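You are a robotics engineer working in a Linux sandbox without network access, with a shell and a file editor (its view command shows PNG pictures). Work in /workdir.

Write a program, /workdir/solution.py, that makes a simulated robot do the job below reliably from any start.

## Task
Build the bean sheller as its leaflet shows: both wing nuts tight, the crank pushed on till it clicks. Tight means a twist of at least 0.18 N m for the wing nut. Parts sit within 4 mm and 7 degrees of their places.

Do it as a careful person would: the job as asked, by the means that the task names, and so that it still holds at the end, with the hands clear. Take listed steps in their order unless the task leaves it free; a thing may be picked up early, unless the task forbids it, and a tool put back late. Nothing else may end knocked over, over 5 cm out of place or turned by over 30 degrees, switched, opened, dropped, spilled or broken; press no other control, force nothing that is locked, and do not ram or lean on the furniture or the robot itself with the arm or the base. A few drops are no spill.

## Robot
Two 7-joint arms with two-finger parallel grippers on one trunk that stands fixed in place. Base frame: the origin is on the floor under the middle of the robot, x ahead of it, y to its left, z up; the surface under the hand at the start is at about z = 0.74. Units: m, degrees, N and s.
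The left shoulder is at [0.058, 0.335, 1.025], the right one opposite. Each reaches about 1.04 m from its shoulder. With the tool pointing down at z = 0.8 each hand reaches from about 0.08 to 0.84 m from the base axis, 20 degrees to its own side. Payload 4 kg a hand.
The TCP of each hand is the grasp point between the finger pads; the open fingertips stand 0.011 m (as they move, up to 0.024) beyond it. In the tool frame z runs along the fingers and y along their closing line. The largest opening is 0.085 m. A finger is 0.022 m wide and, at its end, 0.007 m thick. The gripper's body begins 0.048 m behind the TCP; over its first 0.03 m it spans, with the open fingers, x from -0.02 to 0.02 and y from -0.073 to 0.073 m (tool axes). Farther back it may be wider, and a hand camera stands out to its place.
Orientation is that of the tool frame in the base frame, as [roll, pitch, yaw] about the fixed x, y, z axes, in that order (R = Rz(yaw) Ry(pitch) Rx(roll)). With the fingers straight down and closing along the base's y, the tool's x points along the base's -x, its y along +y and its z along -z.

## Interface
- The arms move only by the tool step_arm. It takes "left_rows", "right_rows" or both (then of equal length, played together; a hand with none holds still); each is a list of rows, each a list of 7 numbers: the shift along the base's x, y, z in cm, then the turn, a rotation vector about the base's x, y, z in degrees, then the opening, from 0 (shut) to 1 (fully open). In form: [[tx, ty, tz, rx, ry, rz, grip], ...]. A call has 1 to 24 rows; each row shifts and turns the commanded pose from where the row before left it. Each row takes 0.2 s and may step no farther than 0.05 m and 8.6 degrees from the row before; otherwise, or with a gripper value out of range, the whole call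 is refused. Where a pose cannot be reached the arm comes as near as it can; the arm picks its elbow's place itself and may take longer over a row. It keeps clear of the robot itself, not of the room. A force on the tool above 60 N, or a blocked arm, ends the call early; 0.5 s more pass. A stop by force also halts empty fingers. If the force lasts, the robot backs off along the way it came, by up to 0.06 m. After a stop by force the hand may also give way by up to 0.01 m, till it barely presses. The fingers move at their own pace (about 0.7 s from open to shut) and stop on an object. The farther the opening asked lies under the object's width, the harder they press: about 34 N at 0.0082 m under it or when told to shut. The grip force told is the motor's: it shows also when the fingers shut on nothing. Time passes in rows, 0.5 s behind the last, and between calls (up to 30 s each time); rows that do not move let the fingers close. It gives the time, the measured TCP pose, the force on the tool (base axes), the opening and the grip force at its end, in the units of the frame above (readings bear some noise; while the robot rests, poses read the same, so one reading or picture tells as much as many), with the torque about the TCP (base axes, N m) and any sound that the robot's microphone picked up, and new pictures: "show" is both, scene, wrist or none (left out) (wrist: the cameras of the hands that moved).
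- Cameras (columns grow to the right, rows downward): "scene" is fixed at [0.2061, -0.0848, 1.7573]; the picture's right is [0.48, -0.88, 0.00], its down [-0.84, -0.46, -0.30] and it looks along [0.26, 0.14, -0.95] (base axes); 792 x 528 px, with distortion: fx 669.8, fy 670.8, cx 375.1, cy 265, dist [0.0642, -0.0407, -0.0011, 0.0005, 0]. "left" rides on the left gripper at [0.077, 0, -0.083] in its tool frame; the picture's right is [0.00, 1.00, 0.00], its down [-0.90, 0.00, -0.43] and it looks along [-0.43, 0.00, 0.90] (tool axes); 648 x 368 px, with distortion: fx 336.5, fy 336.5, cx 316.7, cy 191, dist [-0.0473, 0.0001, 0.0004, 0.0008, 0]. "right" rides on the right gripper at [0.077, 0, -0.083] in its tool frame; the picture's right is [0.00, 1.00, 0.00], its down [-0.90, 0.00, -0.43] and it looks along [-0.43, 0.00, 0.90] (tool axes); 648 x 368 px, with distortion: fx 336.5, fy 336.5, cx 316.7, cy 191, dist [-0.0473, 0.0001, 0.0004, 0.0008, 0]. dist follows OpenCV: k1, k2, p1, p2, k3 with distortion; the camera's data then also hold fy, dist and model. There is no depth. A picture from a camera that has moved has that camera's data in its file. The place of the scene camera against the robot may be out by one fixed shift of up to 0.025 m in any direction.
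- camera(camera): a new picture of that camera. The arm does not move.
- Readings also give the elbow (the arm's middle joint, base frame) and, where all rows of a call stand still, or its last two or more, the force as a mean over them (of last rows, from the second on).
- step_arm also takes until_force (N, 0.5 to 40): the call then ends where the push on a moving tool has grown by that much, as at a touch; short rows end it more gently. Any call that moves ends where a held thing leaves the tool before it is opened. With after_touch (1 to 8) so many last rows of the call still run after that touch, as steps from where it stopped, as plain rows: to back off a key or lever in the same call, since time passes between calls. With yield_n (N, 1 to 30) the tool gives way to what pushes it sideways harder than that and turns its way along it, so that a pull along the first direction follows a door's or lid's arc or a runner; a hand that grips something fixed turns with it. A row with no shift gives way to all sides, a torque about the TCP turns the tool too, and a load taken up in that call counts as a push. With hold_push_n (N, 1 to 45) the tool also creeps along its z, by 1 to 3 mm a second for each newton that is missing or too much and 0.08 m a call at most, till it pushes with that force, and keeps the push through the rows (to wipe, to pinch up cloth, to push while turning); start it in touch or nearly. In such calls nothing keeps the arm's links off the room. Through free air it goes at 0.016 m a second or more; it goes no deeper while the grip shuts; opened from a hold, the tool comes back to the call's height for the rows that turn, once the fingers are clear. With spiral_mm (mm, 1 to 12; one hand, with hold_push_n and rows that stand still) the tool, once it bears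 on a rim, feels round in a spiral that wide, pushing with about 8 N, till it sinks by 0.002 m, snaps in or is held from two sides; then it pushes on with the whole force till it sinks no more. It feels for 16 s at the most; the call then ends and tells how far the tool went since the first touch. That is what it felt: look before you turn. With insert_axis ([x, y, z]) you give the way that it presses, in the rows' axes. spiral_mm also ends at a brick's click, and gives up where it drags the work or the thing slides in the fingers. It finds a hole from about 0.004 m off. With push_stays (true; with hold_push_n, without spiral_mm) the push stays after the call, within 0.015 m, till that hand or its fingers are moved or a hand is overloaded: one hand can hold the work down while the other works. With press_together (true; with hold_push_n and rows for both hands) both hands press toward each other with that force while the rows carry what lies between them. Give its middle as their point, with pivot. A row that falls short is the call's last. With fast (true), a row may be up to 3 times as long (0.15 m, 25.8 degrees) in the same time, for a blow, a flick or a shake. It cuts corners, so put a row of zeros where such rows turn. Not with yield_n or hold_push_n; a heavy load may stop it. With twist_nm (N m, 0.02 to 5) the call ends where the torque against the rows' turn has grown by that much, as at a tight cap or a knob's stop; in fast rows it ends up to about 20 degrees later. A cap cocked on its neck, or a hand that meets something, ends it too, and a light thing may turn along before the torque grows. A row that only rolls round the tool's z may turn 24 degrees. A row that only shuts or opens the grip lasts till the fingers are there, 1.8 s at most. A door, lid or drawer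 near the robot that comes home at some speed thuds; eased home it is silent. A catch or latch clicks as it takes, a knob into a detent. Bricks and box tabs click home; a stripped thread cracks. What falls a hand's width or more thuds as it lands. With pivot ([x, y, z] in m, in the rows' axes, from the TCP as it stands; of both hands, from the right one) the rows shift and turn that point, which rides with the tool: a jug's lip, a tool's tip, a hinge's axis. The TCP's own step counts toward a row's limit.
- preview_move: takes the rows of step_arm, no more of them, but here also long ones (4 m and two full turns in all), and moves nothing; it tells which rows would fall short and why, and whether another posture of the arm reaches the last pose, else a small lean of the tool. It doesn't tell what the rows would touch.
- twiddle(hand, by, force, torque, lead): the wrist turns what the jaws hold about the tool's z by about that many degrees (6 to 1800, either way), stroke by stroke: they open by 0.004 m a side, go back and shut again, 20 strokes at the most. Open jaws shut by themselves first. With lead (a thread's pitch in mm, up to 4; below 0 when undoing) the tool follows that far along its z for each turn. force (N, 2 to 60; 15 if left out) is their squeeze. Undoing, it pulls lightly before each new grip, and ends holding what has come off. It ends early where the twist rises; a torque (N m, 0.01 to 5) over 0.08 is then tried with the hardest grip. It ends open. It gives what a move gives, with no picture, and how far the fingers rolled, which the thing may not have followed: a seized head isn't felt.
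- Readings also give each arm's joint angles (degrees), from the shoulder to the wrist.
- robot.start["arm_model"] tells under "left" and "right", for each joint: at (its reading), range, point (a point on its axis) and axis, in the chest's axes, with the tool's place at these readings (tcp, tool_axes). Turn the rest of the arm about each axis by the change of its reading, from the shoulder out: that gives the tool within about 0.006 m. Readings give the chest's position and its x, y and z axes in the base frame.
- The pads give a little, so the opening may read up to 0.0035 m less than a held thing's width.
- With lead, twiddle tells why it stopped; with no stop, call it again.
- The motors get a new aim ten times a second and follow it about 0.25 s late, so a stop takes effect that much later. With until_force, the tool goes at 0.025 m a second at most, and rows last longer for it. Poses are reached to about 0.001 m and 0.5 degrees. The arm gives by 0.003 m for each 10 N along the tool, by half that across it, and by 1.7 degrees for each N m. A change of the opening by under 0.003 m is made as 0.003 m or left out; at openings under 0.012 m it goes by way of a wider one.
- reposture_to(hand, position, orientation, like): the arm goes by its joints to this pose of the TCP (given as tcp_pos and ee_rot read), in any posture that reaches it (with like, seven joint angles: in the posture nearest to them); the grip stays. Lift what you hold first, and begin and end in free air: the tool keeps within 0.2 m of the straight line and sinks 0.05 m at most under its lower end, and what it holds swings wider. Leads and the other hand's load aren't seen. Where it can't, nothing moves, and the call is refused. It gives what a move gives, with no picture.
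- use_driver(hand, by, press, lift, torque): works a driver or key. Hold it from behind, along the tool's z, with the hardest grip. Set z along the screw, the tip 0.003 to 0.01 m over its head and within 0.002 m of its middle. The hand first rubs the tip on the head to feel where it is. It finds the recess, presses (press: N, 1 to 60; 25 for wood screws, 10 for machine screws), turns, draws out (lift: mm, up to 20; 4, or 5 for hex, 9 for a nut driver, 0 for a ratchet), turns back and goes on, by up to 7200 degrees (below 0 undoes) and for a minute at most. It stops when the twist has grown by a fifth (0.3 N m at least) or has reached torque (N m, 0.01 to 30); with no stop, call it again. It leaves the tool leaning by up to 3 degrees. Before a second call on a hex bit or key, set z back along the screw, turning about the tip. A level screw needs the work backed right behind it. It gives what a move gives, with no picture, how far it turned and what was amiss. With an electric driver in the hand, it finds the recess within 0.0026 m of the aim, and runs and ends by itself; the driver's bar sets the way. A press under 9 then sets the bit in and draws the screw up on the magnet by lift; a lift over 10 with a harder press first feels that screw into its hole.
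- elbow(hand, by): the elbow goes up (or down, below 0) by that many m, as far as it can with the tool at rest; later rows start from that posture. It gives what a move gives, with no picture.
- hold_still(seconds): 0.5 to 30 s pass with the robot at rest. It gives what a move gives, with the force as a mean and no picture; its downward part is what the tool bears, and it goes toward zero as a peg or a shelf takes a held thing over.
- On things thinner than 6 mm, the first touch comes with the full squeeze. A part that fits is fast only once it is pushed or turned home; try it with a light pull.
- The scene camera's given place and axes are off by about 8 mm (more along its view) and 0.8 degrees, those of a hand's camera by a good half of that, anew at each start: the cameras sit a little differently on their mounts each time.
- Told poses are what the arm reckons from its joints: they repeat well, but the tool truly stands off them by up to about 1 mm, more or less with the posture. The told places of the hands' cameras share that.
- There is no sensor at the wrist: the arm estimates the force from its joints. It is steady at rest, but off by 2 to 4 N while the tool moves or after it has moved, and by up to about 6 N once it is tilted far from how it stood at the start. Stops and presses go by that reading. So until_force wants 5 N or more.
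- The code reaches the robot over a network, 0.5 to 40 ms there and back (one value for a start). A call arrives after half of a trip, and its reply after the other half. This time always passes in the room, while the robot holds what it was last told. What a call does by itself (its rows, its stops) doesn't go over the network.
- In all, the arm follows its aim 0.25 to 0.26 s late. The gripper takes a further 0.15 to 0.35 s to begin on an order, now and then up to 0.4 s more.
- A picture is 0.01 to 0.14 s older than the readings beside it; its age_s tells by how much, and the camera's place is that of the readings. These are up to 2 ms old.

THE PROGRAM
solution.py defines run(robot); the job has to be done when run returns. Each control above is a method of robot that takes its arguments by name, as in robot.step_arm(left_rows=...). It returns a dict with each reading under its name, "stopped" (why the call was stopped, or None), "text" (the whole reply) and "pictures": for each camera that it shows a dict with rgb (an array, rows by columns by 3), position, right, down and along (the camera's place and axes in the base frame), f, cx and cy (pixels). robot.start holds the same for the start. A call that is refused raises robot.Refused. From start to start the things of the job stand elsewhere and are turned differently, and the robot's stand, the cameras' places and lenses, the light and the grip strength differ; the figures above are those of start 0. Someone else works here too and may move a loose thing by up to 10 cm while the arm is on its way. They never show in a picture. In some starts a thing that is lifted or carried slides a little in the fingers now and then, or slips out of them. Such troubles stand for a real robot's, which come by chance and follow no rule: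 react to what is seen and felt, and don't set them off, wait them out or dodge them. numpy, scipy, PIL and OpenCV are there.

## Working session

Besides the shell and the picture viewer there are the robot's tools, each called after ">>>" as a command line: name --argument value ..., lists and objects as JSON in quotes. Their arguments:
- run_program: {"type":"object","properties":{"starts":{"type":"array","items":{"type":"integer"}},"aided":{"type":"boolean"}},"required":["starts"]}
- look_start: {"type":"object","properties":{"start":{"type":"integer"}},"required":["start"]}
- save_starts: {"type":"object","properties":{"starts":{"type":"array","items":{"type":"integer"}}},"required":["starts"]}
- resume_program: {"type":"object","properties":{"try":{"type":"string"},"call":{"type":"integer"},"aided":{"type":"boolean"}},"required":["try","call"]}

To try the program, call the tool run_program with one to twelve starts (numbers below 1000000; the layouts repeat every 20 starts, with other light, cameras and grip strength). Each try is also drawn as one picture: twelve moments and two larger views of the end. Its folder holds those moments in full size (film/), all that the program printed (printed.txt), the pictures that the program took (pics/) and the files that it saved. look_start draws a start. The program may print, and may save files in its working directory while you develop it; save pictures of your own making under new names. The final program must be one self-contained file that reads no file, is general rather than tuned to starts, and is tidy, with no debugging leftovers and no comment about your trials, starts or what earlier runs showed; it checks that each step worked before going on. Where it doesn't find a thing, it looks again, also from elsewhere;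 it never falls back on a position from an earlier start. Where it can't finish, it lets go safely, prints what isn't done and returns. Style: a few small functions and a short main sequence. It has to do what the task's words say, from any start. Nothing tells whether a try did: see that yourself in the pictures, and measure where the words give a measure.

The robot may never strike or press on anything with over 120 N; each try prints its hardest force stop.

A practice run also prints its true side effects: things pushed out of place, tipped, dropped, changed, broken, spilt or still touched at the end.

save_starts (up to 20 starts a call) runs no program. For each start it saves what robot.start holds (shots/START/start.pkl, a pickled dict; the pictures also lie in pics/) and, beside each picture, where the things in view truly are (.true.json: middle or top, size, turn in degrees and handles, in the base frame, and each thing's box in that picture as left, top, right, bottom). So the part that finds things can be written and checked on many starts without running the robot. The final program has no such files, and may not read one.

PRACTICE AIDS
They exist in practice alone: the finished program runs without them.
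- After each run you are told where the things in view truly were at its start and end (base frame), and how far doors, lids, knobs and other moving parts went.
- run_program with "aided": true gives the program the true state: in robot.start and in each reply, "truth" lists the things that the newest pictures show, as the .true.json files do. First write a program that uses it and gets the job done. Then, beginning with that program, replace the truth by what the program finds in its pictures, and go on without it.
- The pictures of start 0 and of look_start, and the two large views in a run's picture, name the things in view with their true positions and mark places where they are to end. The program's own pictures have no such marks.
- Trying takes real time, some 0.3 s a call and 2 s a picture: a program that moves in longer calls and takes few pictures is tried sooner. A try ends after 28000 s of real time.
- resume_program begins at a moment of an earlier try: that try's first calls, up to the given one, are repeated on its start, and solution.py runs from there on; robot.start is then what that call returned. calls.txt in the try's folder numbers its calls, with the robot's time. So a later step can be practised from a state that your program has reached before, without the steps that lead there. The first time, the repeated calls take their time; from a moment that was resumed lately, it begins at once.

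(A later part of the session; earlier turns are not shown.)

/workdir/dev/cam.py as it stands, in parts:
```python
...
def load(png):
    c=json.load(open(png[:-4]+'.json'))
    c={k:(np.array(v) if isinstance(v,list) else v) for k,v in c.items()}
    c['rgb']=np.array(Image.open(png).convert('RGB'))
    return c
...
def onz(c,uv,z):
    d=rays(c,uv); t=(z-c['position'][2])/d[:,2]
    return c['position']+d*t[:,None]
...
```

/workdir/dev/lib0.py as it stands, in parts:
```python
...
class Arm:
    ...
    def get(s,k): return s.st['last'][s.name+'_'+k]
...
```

```bash
cd /workdir/dev; cat > zoom.py <<'EOF'
import sys
from PIL import Image,ImageDraw
def zoom(items,out,size=400,cols=4):
    W=Image.new('RGB',(size*cols,size*((len(items)+cols-1)//cols)))
    for i,(f,x,y,r) in enumerate(items):
        im=Image.open(f).convert('RGB').rotate(180).crop((x-r,y-r,x+r,y+r)).resize((size,size),Image.BICUBIC)
        im=im.point(lambda v:255*(v/255)**0.8)
        W.paste(im,((i%cols)*size,(i//cols)*size))
    W.save(out)
EOF
python3 -c "
from zoom import *
P='../runs/004_start0/pics/%s.png'
zoom([(P%'063_right',343,268,55),(P%'063_right',460,288,55),(P%'063_right',347,192,40),(P%'068_right',336,200,40),(P%'072_right',142,243,52),(P%'077_right',355,250,50),(P%'058_right',432,222,40),(P%'082_right',268,246,40),(P%'089_right',361,260,45),(P%'089_right',345,160,80),(P%'087_right',222,186,40),(P%'094_right',346,176,45),(P%'020_left',150,200,80),(P%'028_left',385,137,60),(P%'022_left',265,55,50),(P%'039_left',285,305,50)],'../pics/a.png')
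"
```

```text
(no output)
```

View /workdir/pics/a.png

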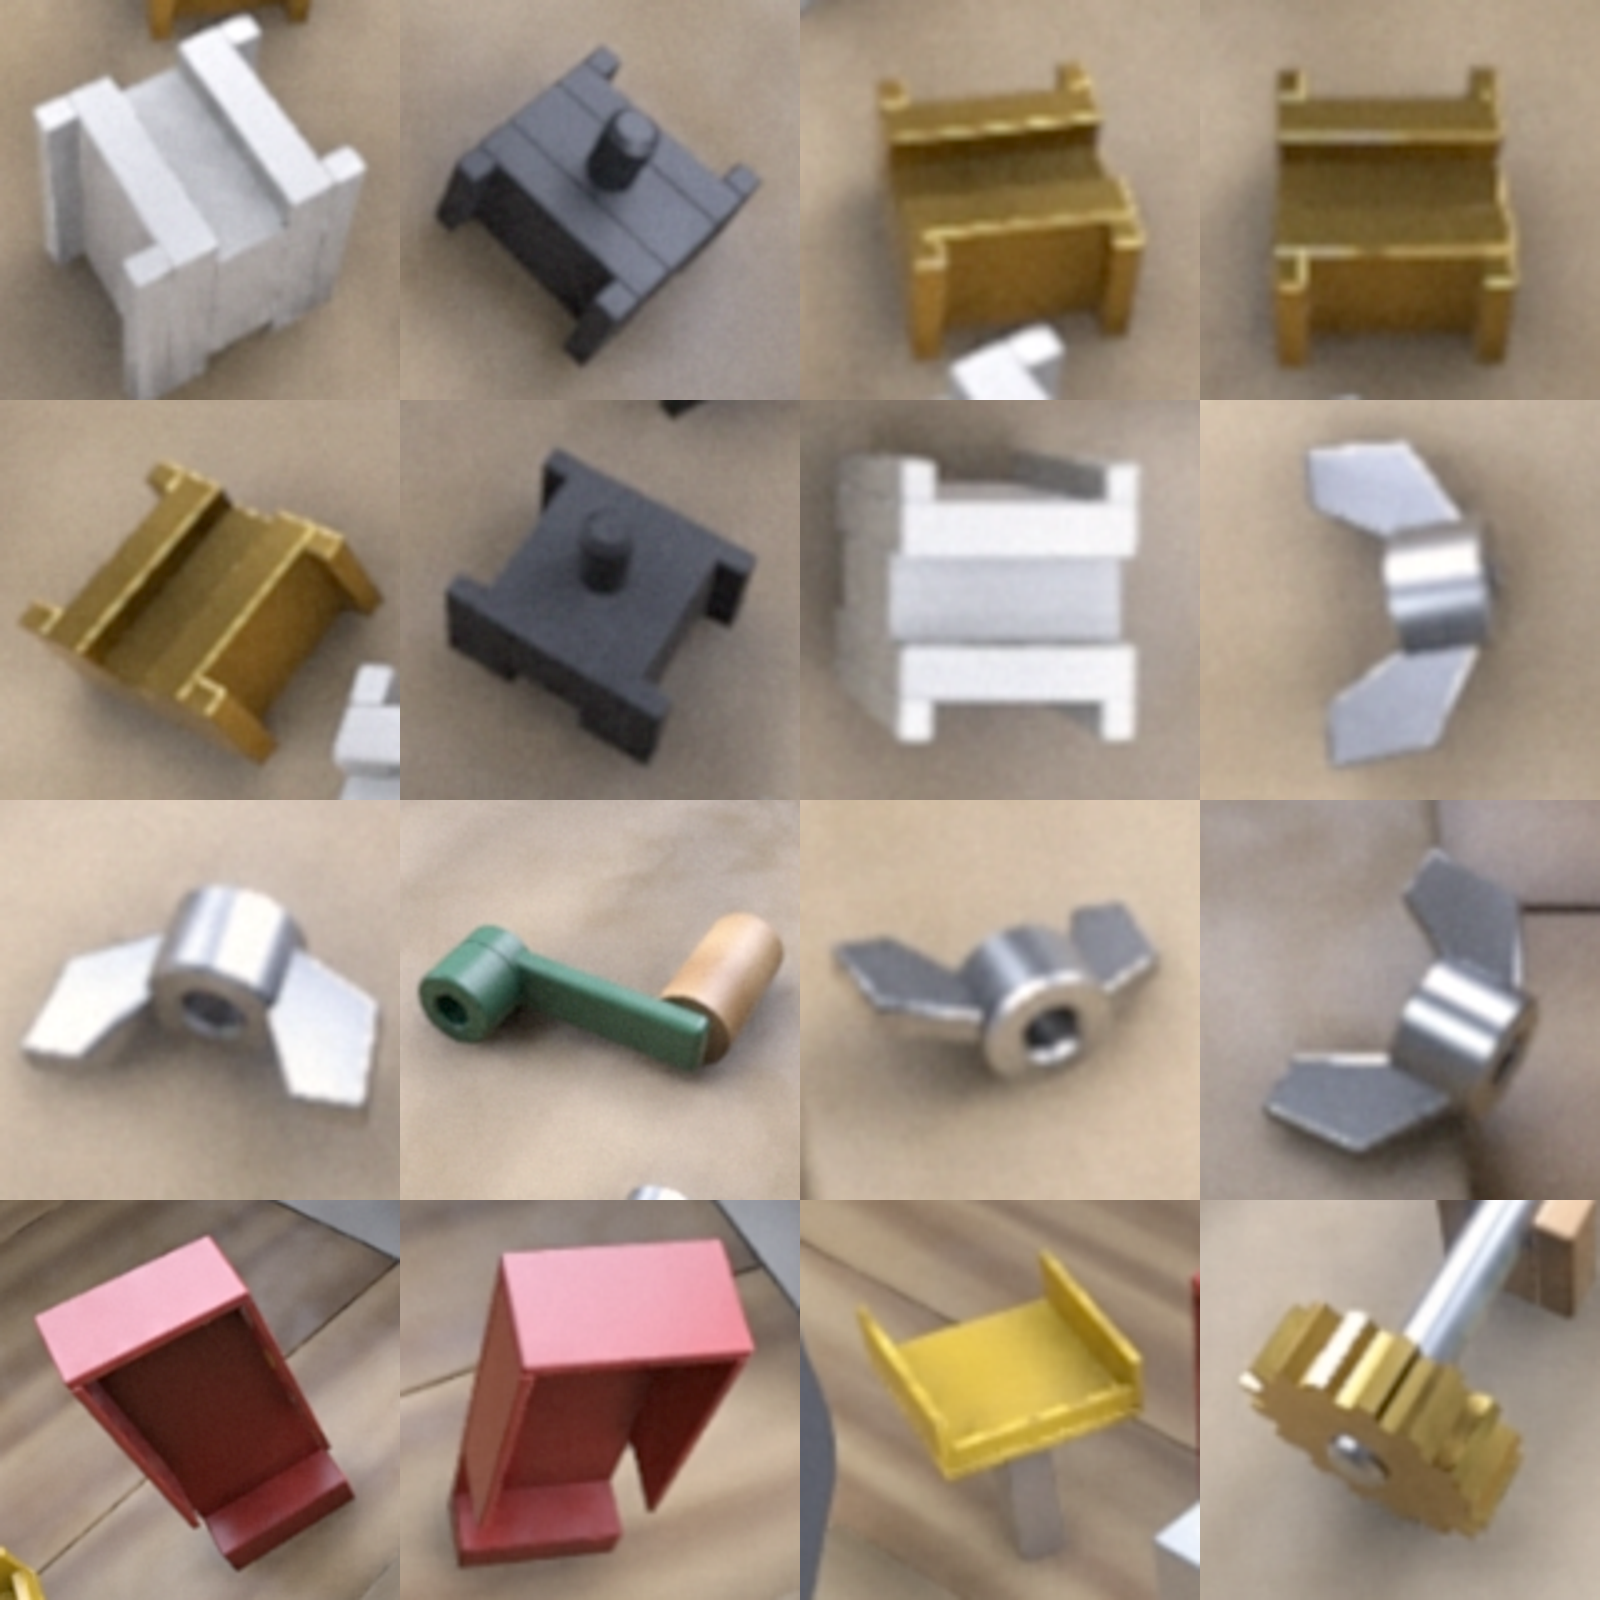

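```bash
mkdir -p /workdir/dev/src; cd /workdir/dev; cat > src/10_geom.py <<'EOF'
"""Builds the bean sheller. Lengths are in mm, angles in degrees, poses are 4 x 4 matrices in the robot's base frame."""
import itertools
from functools import cached_property

import cv2
import numpy as np
from scipy.spatial.transform import Rotation

X, Y, Z = np.eye(3)


# ---------------------------------------------------------------- poses and solids

def unit(v):
    return v / np.maximum(np.linalg.norm(v, axis=-1, keepdims=True), 1e-12)


def turn(axis, degrees):
    return cv2.Rodrigues(unit(np.asarray(axis, float)) * np.radians(degrees))[0]


def rotvec(R):
    return Rotation.from_matrix(R).as_rotvec()


def pose(p=(0, 0, 0), R=np.eye(3)):
    T = np.eye(4)
    T[:3, :3], T[:3, 3] = R, p
    return T


def inv(T):
    return pose(-T[:3, :3].T @ T[:3, 3], T[:3, :3].T)


def apply(T, points):
    return np.asarray(points, float) @ T[:3, :3].T + T[:3, 3]


def shifted(T, by):
    return pose(T[:3, 3] + by, T[:3, :3])


def twisted(T, twist):
    """T shifted by twist[:3] and turned about its own origin by the rotation vector twist[3:]."""
    return pose(T[:3, 3] + twist[:3], cv2.Rodrigues(np.asarray(twist[3:], float))[0] @ T[:3, :3])


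def offset(A, B):
    """The twist that takes pose A to pose B."""
    return np.r_[B[:3, 3] - A[:3, 3], rotvec(B[:3, :3] @ A[:3, :3].T)]


def apart(A, B):
    twist = offset(A, B)
    return np.linalg.norm(twist[:3]), np.degrees(np.linalg.norm(twist[3:]))


class Prism:
    """A convex outline drawn out along one of the axes 0, 1, 2; the outline uses the two other axes in their order."""

    def __init__(self, outline, axis, low, high):
        outline = np.array(outline, float)
        self.n = n = len(outline)
        self.corners = np.concatenate([np.insert(outline, axis, level, axis=1) for level in (low, high)])
        along = np.eye(3)[axis]
        sides = unit(np.cross(np.roll(self.corners[:n], -1, 0) - self.corners[:n], along))
        sides *= np.sign(np.sum(sides * (self.corners[:n] - self.corners.mean(0)), 1))[:, None]
        self.normals = np.r_[sides, [-along, along]]
        self.levels = (self.corners @ self.normals.T).max(0)

    def edges(self):
        """Each edge's ends, the normals of its two faces, and whether it only stands for a smooth surface."""
        n, c, m = self.n, self.corners, self.normals
        for i in range(n):
            j = (i + 1) % n
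            yield c[i], c[j], m[i], m[n], False
            yield c[n + i], c[n + j], m[i], m[n + 1], False
            yield c[i], c[n + i], m[i - 1 if i else n - 1], m[i], m[i - 1 if i else n - 1] @ m[i] > 0.9


def box(x0, x1, y0, y1, z0, z1):
    (x0, x1), (y0, y1), (z0, z1) = sorted((x0, x1)), sorted((y0, y1)), sorted((z0, z1))
    return Prism([(x0, y0), (x1, y0), (x1, y1), (x0, y1)], 2, z0, z1)


def circle(radius, centre=(0, 0), n=20):
    angles = np.arange(n) * 2 * np.pi / n
    return np.c_[np.cos(angles), np.sin(angles)] * radius * 1.006 + centre


def rod(radius, axis, low, high, centre=(0, 0)):
    return Prism(circle(radius, centre), axis, min(low, high), max(low, high))


def fence(x, y, wall, z0, z1, at=(0, 0)):
    """Four walls round an opening of half sizes x and y."""
    u, v = at
    return [piece for s in (-1, 1) for piece in (box(u + s * x, u + s * (x + wall), v - y - wall, v + y + wall, z0, z1),
                                                  box(u - x, u + x, v + s * y, v + s * (y + wall), z0, z1))]


def hole(radius, axis, level, facing, centre=(0, 0)):
    """The rim of a bore in a face, as edges that are only drawn."""
    rim = np.insert(circle(radius, centre), axis, level, axis=1)
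    return [(a, b, np.eye(3)[axis] * facing, np.eye(3)[axis] * facing, False) for a, b in zip(rim, np.roll(rim, -1, 0))]


class Shape:
    """A union of prisms, with points sampled along its true edges."""

    def __init__(self, pieces, marks=(), spacing=1.5):
        self.pieces, self.marks, self.spacing = pieces, marks, spacing
        self.normals = np.concatenate([p.normals for p in pieces]).astype(np.float32)
        self.levels = np.concatenate([p.levels for p in pieces]).astype(np.float32)
        self.first = np.cumsum([0] + [len(p.levels) for p in pieces[:-1]])
        self.corners = np.concatenate([p.corners for p in pieces])
        self.low, self.high = self.corners.min(0), self.corners.max(0)
        self.centre = (self.low + self.high) / 2
        self.radius = np.linalg.norm(self.corners - self.centre, axis=1).max()

    def distance(self, points):
        """A lower bound of each point's distance from the surface; below 0 inside."""
        heights = self.normals @ points.T.astype(np.float32) - self.levels[:, None]
        return np.min([h.max(0) for h in np.split(heights, self.first[1:])], axis=0)

    def hides(self, points, eye):
        """Which points this shape hides from the eye."""
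        points = points.astype(np.float32)
        slack = (self.levels - np.float32(0.12))[:, None] - self.normals @ points.T
        rate = self.normals @ (eye.astype(np.float32) - points).T
        t = slack / np.where(np.abs(rate) < 1e-6, np.float32(1e-6), rate)
        enter, leave = np.where(rate <= -1e-6, t, 0), np.where(rate <= -1e-6, 1, t)
        pieces = zip(np.split(enter, self.first[1:]), np.split(leave, self.first[1:]))
        return np.any([a.max(0) < b.min(0) for a, b in pieces], axis=0)

    def _sampled(self, edges):
        rows = []
        for a, b, m1, m2, smooth in edges:
            count = max(1, round(np.linalg.norm(b - a) / self.spacing))
            rows += [np.r_[a + (b - a) * (i + 0.5) / count, unit(b - a), m1, m2, smooth] for i in range(count)]
        return np.array(rows).reshape(-1, 13)

    @cached_property
    def lines(self):
        """Rows of point, tangent, both face normals and a smoothness flag; seams and buried edges are left out."""
        rows = self._sampled(edge for piece in self.pieces for edge in piece.edges())
        u = rows[:, 6:9]
        v = np.cross(rows[:, 3:6], u)
        angles = np.radians(np.arange(22.5, 360, 45))
        inside = sum(self.distance(rows[:, :3] + 0.2 * (u * np.cos(a) + v * np.sin(a))) < 0 for a in angles)
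        keep = np.where(rows[:, 12] > 0, inside <= 5, (inside != 4) & (inside < 8))
        return np.r_[rows[keep], self._sampled(self.marks)]
EOF
cat > src/30_view.py <<'EOF'


# ---------------------------------------------------------------- pictures and edge fitting

class View:
    """One picture, freed of lens distortion, with the pose of its camera."""

    def __init__(self, picture, mount, tool=None, blockers=()):
        self.mount, self.tool, self.blockers = mount, tool, list(blockers)
        self.K = np.array([[picture["f"], 0, picture["cx"]], [0, picture.get("fy", picture["f"]), picture["cy"]], [0, 0, 1]])
        axes = np.array([picture["right"], picture["down"], picture["along"]]).T
        self.told = pose(np.array(picture["position"]) * 1000, Rotation.from_matrix(axes).as_matrix())
        self.height, self.width = picture["rgb"].shape[:2]
        dist = np.array(picture.get("dist", np.zeros(5)), float)
        maps = cv2.initUndistortRectifyMap(self.K, dist, None, self.K, (self.width, self.height), cv2.CV_32FC1)
        self.rgb = cv2.remap(np.ascontiguousarray(picture["rgb"]), *maps, cv2.INTER_CUBIC, borderMode=cv2.BORDER_REPLICATE)

    @property
    def camera(self):
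        return self.told @ self.mount

    @cached_property
    def contrast(self):
        """Brightness and two colour differences, on a scale where shade counts about as much as light."""
        r, g, b = cv2.split(np.sqrt(cv2.GaussianBlur(self.rgb.astype(np.float32), (0, 0), 0.6) + 8) * 20)
        colour = cv2.GaussianBlur(cv2.merge([(r - g) * 1.6, ((r + g) / 2 - b) * 1.4]), (0, 0), 0.5)
        return np.dstack([(r + g + b) / 3, colour])

    def project(self, points):
        q = apply(inv(self.camera), points)
        return q[..., :2] / np.maximum(q[..., 2:], 1) * np.diag(self.K)[:2] + self.K[:2, 2]

    def rays(self, pixels):
        flat = (np.asarray(pixels, float) - self.K[:2, 2]) / np.diag(self.K)[:2]
        return unit(np.insert(flat, 2, 1, axis=-1) @ self.camera[:3, :3].T)

    def on_level(self, pixels, z):
        eye, rays = self.camera[:3, 3], self.rays(pixels)
        return eye + rays * ((z - eye[2]) / np.minimum(rays[..., 2:], -1e-3))

    def covers(self, pixels, margin=4):
        return np.all((pixels > margin) & (pixels < (self.width - 1 - margin, self.height - 1 - margin)), axis=-1)

    def edge_points(self, shape, T, others=()):
        """The points and tangents of the shape's edges that this view should show."""
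        eye = self.camera[:3, 3]
        local_eye, rows = apply(inv(T), eye), shape.lines
        facing = np.einsum("nkj,nj->nk", rows[:, 6:12].reshape(-1, 2, 3), unit(local_eye - rows[:, :3]))
        rows = rows[np.where(rows[:, 12] > 0, facing[:, 0] * facing[:, 1] < 0, facing.max(1) > 0.05)]
        rows = rows[self.covers(self.project(apply(T, rows[:, :3])))]
        rows = rows[~shape.hides(rows[:, :3], local_eye)]
        points, tangents = apply(T, rows[:, :3]), rows[:, 3:6] @ T[:3, :3].T
        for other, place in [*others, *self.blockers]:
            sight, centre = unit(points - eye), apply(place, other.centre) - eye
            near = np.flatnonzero(np.linalg.norm(np.cross(sight, centre), axis=1) < other.radius)
            hidden = near[other.hides(apply(inv(place), points[near]), apply(inv(place), eye))]
            points, tangents = np.delete(points, hidden, 0), np.delete(tangents, hidden, 0)
        return points, tangents

    def across(self, points, tangents):
        """Pixels, edge normals in the picture, and the gradients of the pixel offset along these by the points."""
        pixels = self.project(points)
        along = unit(self.project(points + 0.1 * tangents) - pixels)
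        normals = np.c_[-along[:, 1], along[:, 0]]
        q = apply(inv(self.camera), points)
        scaled = normals * np.diag(self.K)[:2] / q[:, 2:]
        return pixels, normals, np.c_[scaled, -np.sum(scaled * q[:, :2], 1) / q[:, 2]] @ self.camera[:3, :3].T

    def find_edges(self, pixels, normals, reach):
        """How far along each normal the best edge lies (pixels), and its strength from 0 to 1."""
        steps = np.arange(-reach - 1, reach + 1.01, 0.5)
        grid = (pixels[:, None] + normals[:, None] * steps[:, None]).astype(np.float32)
        side = np.c_[normals[:, 1], -normals[:, 0]][:, None].astype(np.float32)
        profile = sum(cv2.remap(self.contrast, grid + side * s, None, cv2.INTER_LINEAR, borderMode=cv2.BORDER_REPLICATE)
                      for s in (-1, 0, 1)) / 3
        slope = np.linalg.norm(profile[:, 2:] - profile[:, :-2], axis=2)
        before, here, after = slope[:, :-2], slope[:, 1:-1], slope[:, 2:]
        strength = here ** 2 / (here ** 2 + 6 ** 2) * ((here >= before) & (here >= after))
        i = np.arange(len(pixels)), np.argmax(strength * np.exp(-0.5 * (steps[2:-2] / (0.7 * reach)) ** 2), axis=1)
        bend = np.minimum(before[i] - 2 * here[i] + after[i], -1e-6)
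        return steps[2:-2][i[1]] + np.clip(0.25 * (before[i] - after[i]) / bend, -0.25, 0.25), strength[i]


def edge_terms(view, points, tangents, reach):
    """Points, gradients, pixel offsets and robust weights of the edges found near the given ones."""
    if not len(points):
        return points, points, np.zeros(0), np.zeros(0)
    pixels, normals, gradients = view.across(points, tangents)
    offsets, strength = view.find_edges(pixels, normals, reach)
    return points, gradients, offsets, strength / (1 + (offsets / (0.4 * reach)) ** 2) ** 2


def twist_rows(points, gradients, origin):
    return np.c_[gradients, np.cross(points - origin, gradients)]


def spread(mm, degrees):
    """The stiffness of a prior with these standard deviations (one, or one for each axis)."""
    return 1 / np.r_[np.broadcast_to(mm, 3), np.radians(np.broadcast_to(degrees, 3))] ** 2


def fit(shape, T, views, others=(), reaches=(6, 6, 4, 4, 3, 2, 2, 2), prior=spread(30, 60), anchor=None):
    """The pose near T at which the shape's edges lie on those in the views, and the share of them that do."""
    anchor = T if anchor is None else anchor
    for k, reach in enumerate(reaches):
        if k % 2 == 0:
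            seen, seen_at = [view.edge_points(shape, T, others) for view in views], T
        moved = T @ inv(seen_at)
        terms = [edge_terms(view, apply(moved, p), t @ moved[:3, :3].T, reach) for view, (p, t) in zip(views, seen)]
        points, gradients, offsets, weights = map(np.concatenate, zip(*terms))
        J = twist_rows(points, gradients, T[:3, 3])
        JW = J.T * weights * 0.5
        T = twisted(T, np.linalg.solve(JW @ J + np.diag(prior), JW @ offsets + prior * offset(T, anchor)))
    return T, weights.sum() / (len(weights) + 10)


def calibrate(shape, T, views, prior, reaches=(10, 10, 8, 6, 5, 4, 3, 3, 2, 2, 2)):
    """Fits a fixed shape together with the mount of the hand camera that took the views; corrects the mount in place."""
    mount, anchor = views[0].mount, T
    stiffness = np.r_[prior, spread(5, 0.6)]
    for reach in reaches:
        H, g, share = np.diag(stiffness), stiffness * np.r_[offset(T, anchor), offset(mount, pose())], []
        for view in views:
            points, gradients, offsets, weights = edge_terms(view, *view.edge_points(shape, T), reach)
            by_camera = twist_rows(points, gradients, view.camera[:3, 3]) @ np.kron(np.eye(2), view.told[:3, :3])
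            J = np.c_[twist_rows(points, gradients, T[:3, 3]), -by_camera]
            H, g = H + 0.2 * J.T * weights @ J, g + 0.2 * J.T @ (weights * offsets)
            share += list(weights)
        step = np.linalg.solve(H, g)
        T, mount[:] = twisted(T, step[:6]), twisted(mount, step[6:])
    return T, np.mean(share)
EOF
cat > tools.py <<'EOF'
import json,glob,os,pickle,time
from PIL import Image
import numpy as np,cv2
np.set_printoptions(precision=2,suppress=True,linewidth=170)
def loadpic(png):
    c=json.load(open(png[:-4]+'.json')); c['rgb']=np.array(Image.open(png).convert('RGB')); return c
def overlay(view,items,size=400,pad=12,others=(),crop=None,draw=True):
    P=[view.project(view.edge_points(s,T,others)[0]) for s,T in items]
    A=np.concatenate(P)
    if len(A)==0: return np.zeros((size,size,3),np.uint8)
    c=(A.min(0)+A.max(0))/2;r=(A.max(0)-A.min(0)).max()/2+pad
    if crop is not None: c,r=np.array(crop[:2],float),crop[2]
    k=size/(2*r)
    M=np.array([[-k,0,size/2+k*c[0]],[0,-k,size/2+k*c[1]]])
    im=cv2.warpAffine(view.rgb,M,(size,size),flags=cv2.INTER_CUBIC)
    im=(255*(im/255.)**0.8).astype(np.uint8)
    if draw:
      for p in A@M[:,:2].T+M[:,2]: cv2.circle(im,(int(round(p[0]*8)),int(round(p[1]*8))),7,(255,0,255),-1,cv2.LINE_AA,3)
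    return im
def sheet(ims,out='/workdir/pics/a.png',cols=4):
    h=max(i.shape[0] for i in ims);w=max(i.shape[1] for i in ims)
    W=np.zeros((h*((len(ims)+cols-1)//cols),w*min(cols,len(ims)),3),np.uint8)
    for i,im in enumerate(ims): W[i//cols*h:i//cols*h+im.shape[0],i%cols*w:i%cols*w+im.shape[1]]=im
    Image.fromarray(W).save(out)
def src(*names,g=None):
    for n in names:
        for f in sorted(glob.glob(f'/workdir/dev/src/{n}*.py')): exec(compile(open(f).read(),f,'exec'),g)
EOF
cat > dims.py <<'EOF'
from tools import *
src('10','30',g=globals())
TILT=np.degrees(np.arctan2(0.4313,0.9022))
def fitdims(make,par,poses,viewsets,free=None,mounts=(),reaches=(5,4,4,3,3,2,2,2,1.5,1.5),priors=None,others=(),verbose=True):
    """joint fit of dims, poses (list) and optionally mounts"""
    par=dict(par);names=list(free if free is not None else par);poses=list(poses);p0=dict(par);anch=list(poses)
    n=len(names);N=n+6*len(poses)+6*len(mounts)
    for reach in reaches:
        S=make(**par);D=[make(**{**par,k:par[k]+0.01}) for k in names]
        H=np.zeros((N,N));g=np.zeros(N);sh=[]
        for i,k in enumerate(names): H[i,i]+=1/9;g[i]+=(p0[k]-par[k])/9
        # point sensitivities
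        def allrows(s,ref):
            out=[]
            for e,e0 in zip([e for p in s.pieces for e in p.edges()]+list(s.marks),[e for p in ref.pieces for e in p.edges()]+list(ref.marks)):
                c=max(1,round(np.linalg.norm(e0[1]-e0[0])/ref.spacing));t=(np.arange(c)[:,None]+.5)/c
                out.append(e[0]+(e[1]-e[0])*t)
            return np.concatenate(out)
        A=allrows(S,S);dA=np.array([(allrows(d,S)-A)/0.01 for d in D]).reshape(n,len(A),3)
        from scipy.spatial import cKDTree
        tree=cKDTree(A)
        for j,(T,views) in enumerate(zip(poses,viewsets)):
            pr=spread(30,60) if priors is None else priors[j]
            s=slice(n+6*j,n+6*j+6);H[s,s]+=np.diag(pr);g[s]+=pr*offset(T,anch[j])
            for v in views:
                pts,gr,off,w=edge_terms(v,*v.edge_points(S,T,others),reach)
                if not len(pts): continue
                idx=tree.query(apply(inv(T),pts))[1]
                J=np.zeros((len(pts),N))
                J[:,:n]=np.einsum('knj,nj->nk',dA[:,idx]@T[:3,:3].T,gr)
                J[:,s]=twist_rows(pts,gr,T[:3,3])
                for m,M in enumerate(mounts):
                    if v.mount is M: J[:,n+6*len(poses)+6*m:][:,:6]=-twist_rows(pts,gr,v.camera[:3,3])@np.kron(np.eye(2),v.told[:3,:3])
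                H+=J.T*w@J;g+=J.T@(w*off);sh+=list(w)
        for m,M in enumerate(mounts):
            s=slice(n+6*len(poses)+6*m,n+6*len(poses)+6*m+6);pr=spread(5,.6);H[s,s]+=np.diag(pr);g[s]+=pr*offset(M,pose())
        x=np.linalg.solve(H,g)
        for i,k in enumerate(names): par[k]+=x[i]
        poses=[twisted(T,x[n+6*j:n+6*j+6]) for j,T in enumerate(poses)]
        for m,M in enumerate(mounts): M[:]=twisted(M,x[n+6*len(poses)+6*m:][:6])
    if verbose:
        print('share %.2f'%np.mean(sh),{k:round(float(par[k]),2) for k in names})
        for T in poses: print('  pose',T[:3,3],Rotation.from_matrix(T[:3,:3]).as_euler('xyz',degrees=True))
        for M in mounts: print('  mount',M[:3,3],np.degrees(rotvec(M[:3,:3])))
    return par,poses
CAM=pose((77,0,-83),turn(Y,-TILT)@np.array([Y,-X,Z]).T)
def fingers(w=85):
    tip=11+np.sqrt(57.15**2-(37.6-(85-w)/2)**2)-43
    return Shape([box(-13,13,s*(w/2-1),s*(w/2+22),tip-80,tip+2) for s in(-1,1)])
def mkview(run,name,mount,w=85):
    v=View(loadpic(f'/workdir/runs/{run}/pics/{name}.png'),mount)
    v.tool=v.told@inv(CAM);v.blockers=[(fingers(w),v.tool)]
    return v
EOF
cat > d1.py <<'EOF'
from dims import *
ML=pose();MR=pose()
L={n:mkview('004_start0','%03d_left'%n,ML) for n in (3,6,8,11,13,17,20,22,26,28,30,34,36,39,41,45,47,51,53)}
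def base(x0,x1,y0,y1,t,sy,sx,sr,sh,dh,dr,gy,gx_,gy_,gw,gh,px,px_,py_,pw,ph,cx,c_,cw,ch):
    return Shape([box(x0,x1,y0,y1,-t,0)]+[rod(sr,2,0,sh,(s*sx,s*sy)) for s in(-1,1)]+[rod(dr,2,0,dh,(-s*sx,s*sy)) for s in(-1,1)]
      +fence(gx_,gy_,gw,0,gh,(0,gy))+fence(px_,py_,pw,0,ph,(px,0))+fence(c_,c_,cw,0,ch,(cx,0)),spacing=3)
par=dict(x0=-73,x1=99,y0=-83,y1=122,t=12,sy=62,sx=20,sr=3,sh=142,dh=12,dr=3,gy=101,gx_=22.5,gy_=10,gw=4,gh=14,px=64,px_=28,py_=46,pw=3,ph=6,cx=-51,c_=7,cw=4,ch=18)
V=[L[n] for n in (3,6,8,11,13,17,20,22)]
T,sh=calibrate(base(**par),pose((508,38,764)),V[:5],spread((20,20,3),(.3,.3,3)));print(T[:3,3],sh,ML[:3,3])
par,(T,)=fitdims(base,par,[T],[V],mounts=[ML],priors=[spread((20,20,3),(.3,.3,3))],reaches=(8,6,6,5,4,4,3,3,2,2,2,1.5,1.5))
pickle.dump((ML,par,T),open('cal0.pkl','wb'))
sheet([overlay(v,[(base(**par),T)],800) for v in V[1:5]],cols=2)
EOF
time python3 d1.py
```

```text
[506.01  39.54 764.27] 0.34949432198109204 [1.2  0.03 2.33]
share 0.42 {'x0': -74.04, 'x1': 100.28, 'y0': -83.85, 'y1': 123.38, 't': 6.74, 'sy': 61.39, 'sx': 19.67, 'sr': 2.68, 'sh': 141.72, 'dh': 15.35, 'dr': 2.29, 'gy': 103.09, 'gx_': 22.63, 'gy_': 10.87, 'gw': 3.68, 'gh': 13.3, 'px': 65.06, 'px_': 29.96, 'py_': 47.01, 'pw': 0.17, 'ph': 4.78, 'cx': -51.54, 'c_': 7.58, 'cw': 3.7, 'ch': 19.74}
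  pose [505.48  39.28 762.77] [-0.19 -0.04 -0.11]
  mount [ 3.84 -1.13 -0.12] [ 0.64 -0.06  0.02]
real	0m6.692s
user	0m9.336s
sys	0m0.256s
```

View /workdir/pics/a.png

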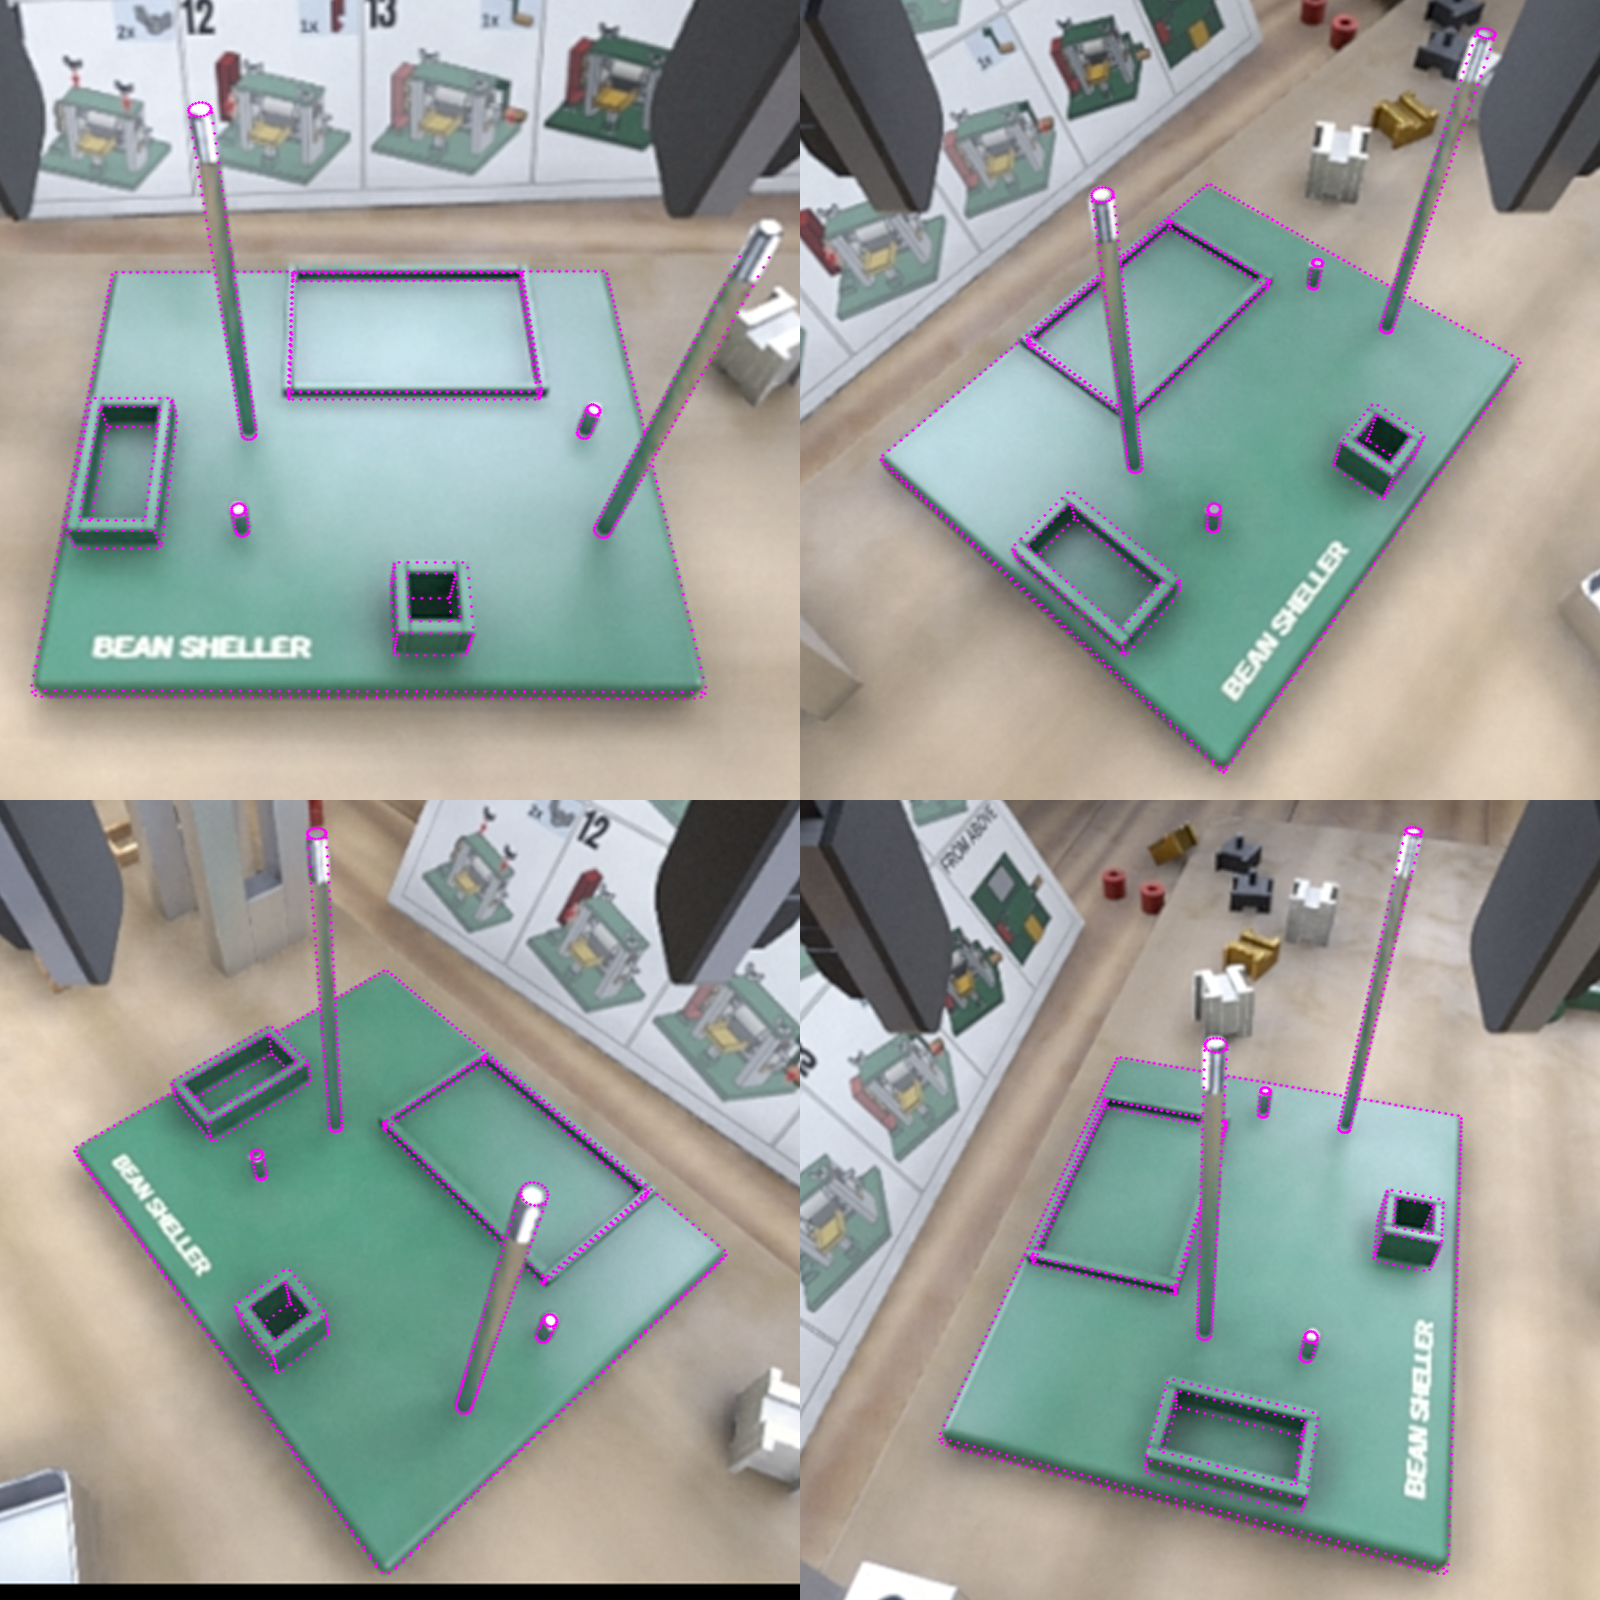

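```bash
cd /workdir/dev; cat > d2.py <<'EOF'
from dims import *
ML,bpar,TB=pickle.load(open('cal0.pkl','rb'))
L={n:mkview('004_start0','%03d_left'%n,ML) for n in (3,6,8,11,13,17,20,22,26,28,30,34,36,39,41,45,47,51,53)}
def frame(w,t,h,sl,fl,hx,hr):
    return Shape([box(s*sl,s*w,-t,t,0,h) for s in(-1,1)]+[box(-sl,sl,-t,t,0,fl)],sum([hole(hr,2,z,f,(s*hx,0)) for s in(-1,1) for z,f in((0,-1),(h,1))],[]),spacing=2.5)
def plate(a,b,t,hx,hy,hr):
    return Shape([box(-a,a,-b,b,0,t)],sum([hole(hr,2,z,f,(s*hx,s*hy)) for s in(-1,1) for z,f in((0,-1),(t,1))],[]),spacing=2.5)
fp=dict(w=30,t=8,h=118,sl=10.5,fl=36,hx=20,hr=3.6)
V=[L[n] for n in (3,6,13,17,20,22,26,28,30)]
fp,FT=fitdims(frame,fp,[pose((573,230,752)),pose((573,290,752))],[V,V],free=['w','t','sl','fl','hx','hr'],mounts=[ML],priors=[spread(30,.1)]*2,reaches=(8,6,6,5,4,4,3,3,2,2,2,1.5,1.5))
pp=dict(a=28,b=74,t=8,hx=20,hy=62,hr=4)
V2=[L[n] for n in (3,11,34,36,39,41,45,47)]
pp,PT=fitdims(plate,pp,[pose((333,335,761))],[V2],mounts=[ML],priors=[spread(30,.1)],reaches=(8,6,6,5,4,4,3,3,2,2,2,1.5,1.5))
sheet([overlay(L[n],[(frame(**fp),T) for T in FT],500) for n in (6,17,20,22)]+[overlay(L[n],[(plate(**pp),PT[0])],500) for n in (36,47)],cols=3)
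pickle.dump((ML,),open('cal1.pkl','wb'))
EOF
time python3 d2.py
```

```text
share 0.42 {'w': 29.95, 't': 7.92, 'sl': 10.9, 'fl': 40.0, 'hx': 20.07, 'hr': 3.54}
  pose [574.66 229.15 751.19] [-0.07  0.05  0.06]
  pose [574.61 289.43 751.33] [-0.01  0.07  0.01]
  mount [ 3.63 -2.19 -4.07] [ 0.45 -0.02 -0.08]
share 0.55 {'a': 28.03, 'b': 74.08, 't': 5.84, 'hx': 20.02, 'hy': 62.1, 'hr': 3.74}
  pose [334.34 333.99 761.52] [0.02 0.04 0.03]
  mount [ 2.17 -2.66 -3.19] [0.46 0.23 0.06]
real	0m2.747s
user	0m2.892s
sys	0m0.129s
```

View /workdir/pics/a.png

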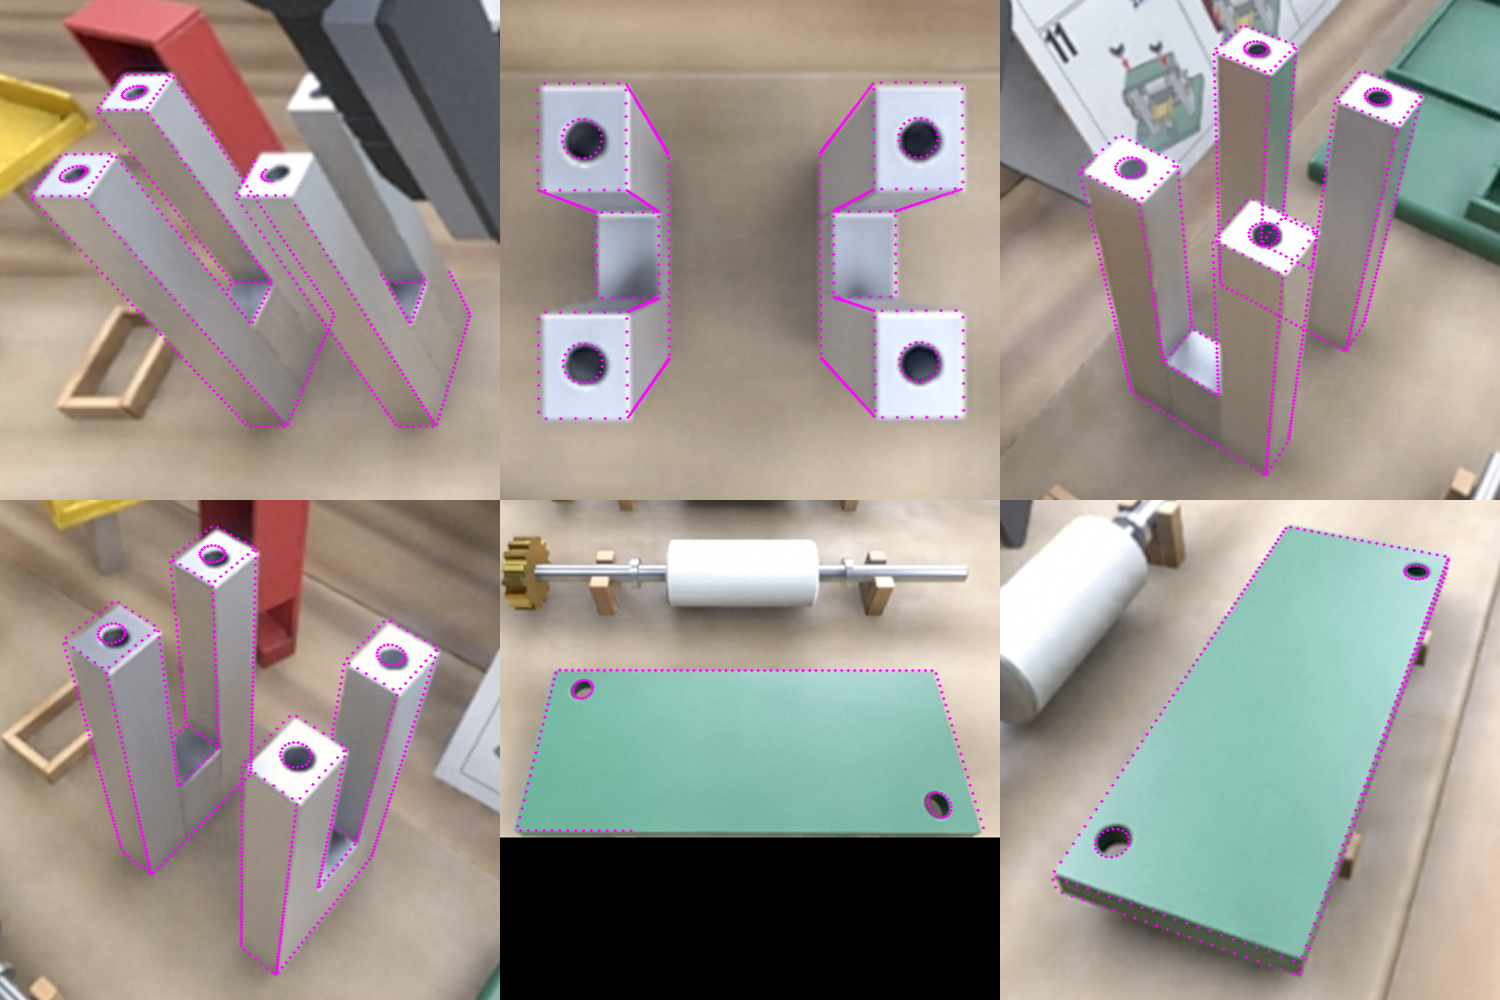

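```bash
cd /workdir/dev; cat > d3.py <<'EOF'
from dims import *
ML,=pickle.load(open('cal1.pkl','rb'));MR=pose()
R={n:mkview('004_start0','%03d_right'%n,MR) for n in (58,60,63,65,68,70,72,75,77,80,82,84,87,89,92,94,96)}
def bearing(b,f,t,ft,g,h,up=0,dn=0,pr=0,ph=0):
    P=[box(s*g,s*b,-t,t,0,h) for s in(-1,1)]+[box(-g,g,-t,t,dn,h-up)]+[box(s*b,s*f,u*ft,u*t,0,h) for s in(-1,1) for u in(-1,1)]
    if pr: P.append(rod(pr,2,h,h+ph))
    return Shape(P,spacing=1.2)
def Tz(x,y,z,yaw): return pose((x,y,z),turn(Z,yaw+90))
V=[R[n] for n in (58,60,63,65,68,70,72,77,80)]
w=dict(b=10,f=14,t=12,ft=8.7,g=4.3,h=31,up=4,dn=4)
P=[Tz(560,-98,752,118),Tz(526,-205,752,-90)]
w,P=fitdims(bearing,w,P,[V,V],free=[],mounts=[MR],priors=[spread(.5,.3)]*2,reaches=(14,14,12,10,8,8,6,6,5,4,4,3,3))
def refine(make,par,Ps,V,free,pr=spread(.5,.5),others=()):
    par,Ps=fitdims(make,par,Ps,[V]*len(Ps),free=free,reaches=(6,5,4,4,3,3,2),others=others)
    PP=[T for T in Ps for v in V];VV=[[v] for T in Ps for v in V]
    par,PP=fitdims(make,par,PP,VV,free=free,priors=[pr]*len(PP),reaches=(3,3,2,2,2,1.5,1.5,1.5),verbose=False,others=others)
    print('  ->',{k:round(float(v),2) for k,v in par.items()});return par,PP
if __name__=='__main__':
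  ims=[]
  w,PP=refine(bearing,w,P,V,list(w));ims+=[overlay(V[i],[(bearing(**w),PP[9+i])]) for i in (2,4)]
  b=dict(b=10,f=14,t=12,ft=8.7,g=4.3,h=16,up=4)
  b,PP=refine(bearing,b,[Tz(556,-162,752,-20)],V,list(b));ims+=[overlay(V[i],[(bearing(**b),PP[i])]) for i in (4,6)]
  k=dict(b=10,f=14,t=12,ft=8.7,g=4.3,h=14,dn=4,pr=3,ph=10)
  k,PP=refine(bearing,k,[Tz(570,-234,752,97),Tz(589,-282,752,165)],V,list(k));ims+=[overlay(V[i],[(bearing(**k),PP[i])]) for i in (2,7)]
  def buf(r,h,hr): return Shape([rod(r,2,0,h)],hole(hr,2,0,-1)+hole(hr,2,h,1))
  u=dict(r=8,h=16,hr=3.5);V2=[R[n] for n in (63,68,70,72,77,80)]
  u,PP=refine(buf,u,[pose((639,-230,740)),pose((671,-242,740))],V2,list(u));ims+=[overlay(V2[1],[(buf(**u),PP[7])])]
  def nut(r,h,t,hr,x0,z0,x1,z1,x2,z2,x3,z3,z4):
    return Shape([rod(r,2,0,h)]+[Prism([(s*5,z0),(s*x1,z1),(s*x2,z2),(s*x3,z3),(s*5,z4)],1,-t,t) for s in(-1,1)],hole(hr,2,0,-1)+hole(hr,2,h,1),spacing=1)
  n=dict(r=7,h=10,t=1.3,hr=3,x0=5,z0=1,x1=16.5,z1=8,x2=18,z2=20,x3=11.5,z3=19.5,z4=9)
  V3=[R[i] for i in (82,84,87,89)]
  Rn=turn(Z,-171)@turn(X,90)
  if (Rn@Z)[1]<0: Rn=turn(Z,9)@turn(X,90)
  n,PP=refine(nut,n,[pose(np.array((316,-112,759))-Rn@Z*10,Rn)],V3,[k for k in n if k!='x0']);ims+=[overlay(V3[i],[(nut(**n),PP[i])]) for i in (0,2,3)]
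  def crank(r,h,hr,at,aw,a0,L,kr,k0,k1,ae):
    return Shape([rod(r,1,-h,0),box(-ae,0,-a0-at,-a0,-aw,aw),rod(kr,1,-k1,-k0,(-L,0))],hole(hr,1,0,1))
  c=dict(r=10,h=22,hr=4.2,at=6,aw=7,a0=16,L=50,kr=9.5,k0=22,k1=58,ae=56)
  V4=[R[i] for i in (82,84,87,89,92)]
  c,PP=refine(crank,c,[pose((383,-146,762))],V4,list(c));ims+=[overlay(V4[i],[(crank(**c),PP[i])]) for i in (0,3)]
  sheet(ims)
  pickle.dump((ML,MR),open('cal2.pkl','wb'))
EOF
time python3 d3.py
```

```text
share 0.49 {}
  pose [558.99 -96.92 751.21] [   0.47    0.55 -152.17]
  pose [ 525.11 -204.18  750.54] [-0.07 -0.42 -0.  ]
  mount [-2.71 -2.33 -1.17] [-0.56  0.26 -0.26]
share 0.40 {'b': 10.08, 'f': 13.85, 't': 11.97, 'ft': 8.75, 'g': 4.51, 'h': 30.25, 'up': 4.28, 'dn': 3.41}
  pose [558.85 -96.89 751.93] [   0.41    0.36 -152.01]
  pose [ 525.05 -204.16  751.22] [-0.05 -0.32  0.11]
  -> {'b': 10.09, 'f': 13.87, 't': 12.03, 'ft': 8.72, 'g': 4.49, 'h': 30.28, 'up': 4.26, 'dn': 3.98}
share 0.42 {'b': 9.84, 'f': 13.64, 't': 11.79, 'ft': 8.96, 'g': 4.1, 'h': 15.36, 'up': 3.52}
  pose [ 555.01 -160.54  751.62] [-0.42 -2.3  69.94]
  -> {'b': 9.96, 'f': 13.74, 't': 11.75, 'ft': 8.89, 'g': 4.2, 'h': 15.11, 'up': 3.57}
share 0.40 {'b': 9.93, 'f': 13.56, 't': 11.88, 'ft': 8.79, 'g': 4.62, 'h': 12.89, 'dn': 3.96, 'pr': 2.58, 'ph': 11.37}
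  pose [ 568.85 -233.01  751.9 ] [  -0.3     0.42 -172.93]
  pose [ 587.69 -280.42  752.38] [   0.5     0.36 -105.13]
  -> {'b': 9.96, 'f': 13.55, 't': 11.86, 'ft': 8.78, 'g': 4.61, 'h': 12.83, 'dn': 3.8, 'pr': 2.63, 'ph': 11.02}
share 0.41 {'r': 8.17, 'h': 14.34, 'hr': 3.24}
  pose [ 637.86 -228.59  742.07] [ 1.95 -4.06 -4.11]
  pose [ 668.68 -240.68  742.52] [ 0.3  -1.33 10.75]
  -> {'r': 8.2, 'h': 14.24, 'hr': 3.27}
share 0.41 {'r': 7.02, 'h': 10.17, 't': 0.0, 'hr': 2.93, 'z0': 0.48, 'x1': 16.09, 'z1': 7.18, 'x2': 17.11, 'z2': 18.5, 'x3': 10.38, 'z3': 18.04, 'z4': 8.3}
  pose [ 316.47 -120.68  758.29] [  86.12   -9.05 -171.15]
  -> {'r': 7.02, 'h': 10.19, 't': -0.05, 'hr': 2.7, 'x0': 5.0, 'z0': 0.22, 'x1': 16.18, 'z1': 7.04, 'x2': 16.97, 'z2': 18.19, 'x3': 10.35, 'z3': 17.83, 'z4': 8.24}
share 0.49 {'r': 9.62, 'h': 21.64, 'hr': 4.08, 'at': 5.8, 'aw': 6.6, 'a0': 16.08, 'L': 49.8, 'kr': 9.82, 'k0': 21.53, 'k1': 58.26, 'ae': 54.62}
  pose [ 381.69 -144.54  761.09] [-0.45 -0.59 -0.08]
  -> {'r': 9.59, 'h': 21.67, 'hr': 4.03, 'at': 5.75, 'aw': 6.02, 'a0': 15.75, 'L': 49.84, 'kr': 9.89, 'k0': 21.47, 'k1': 58.17, 'ae': 54.42}
real	0m7.347s
user	0m8.955s
sys	0m0.165s
```

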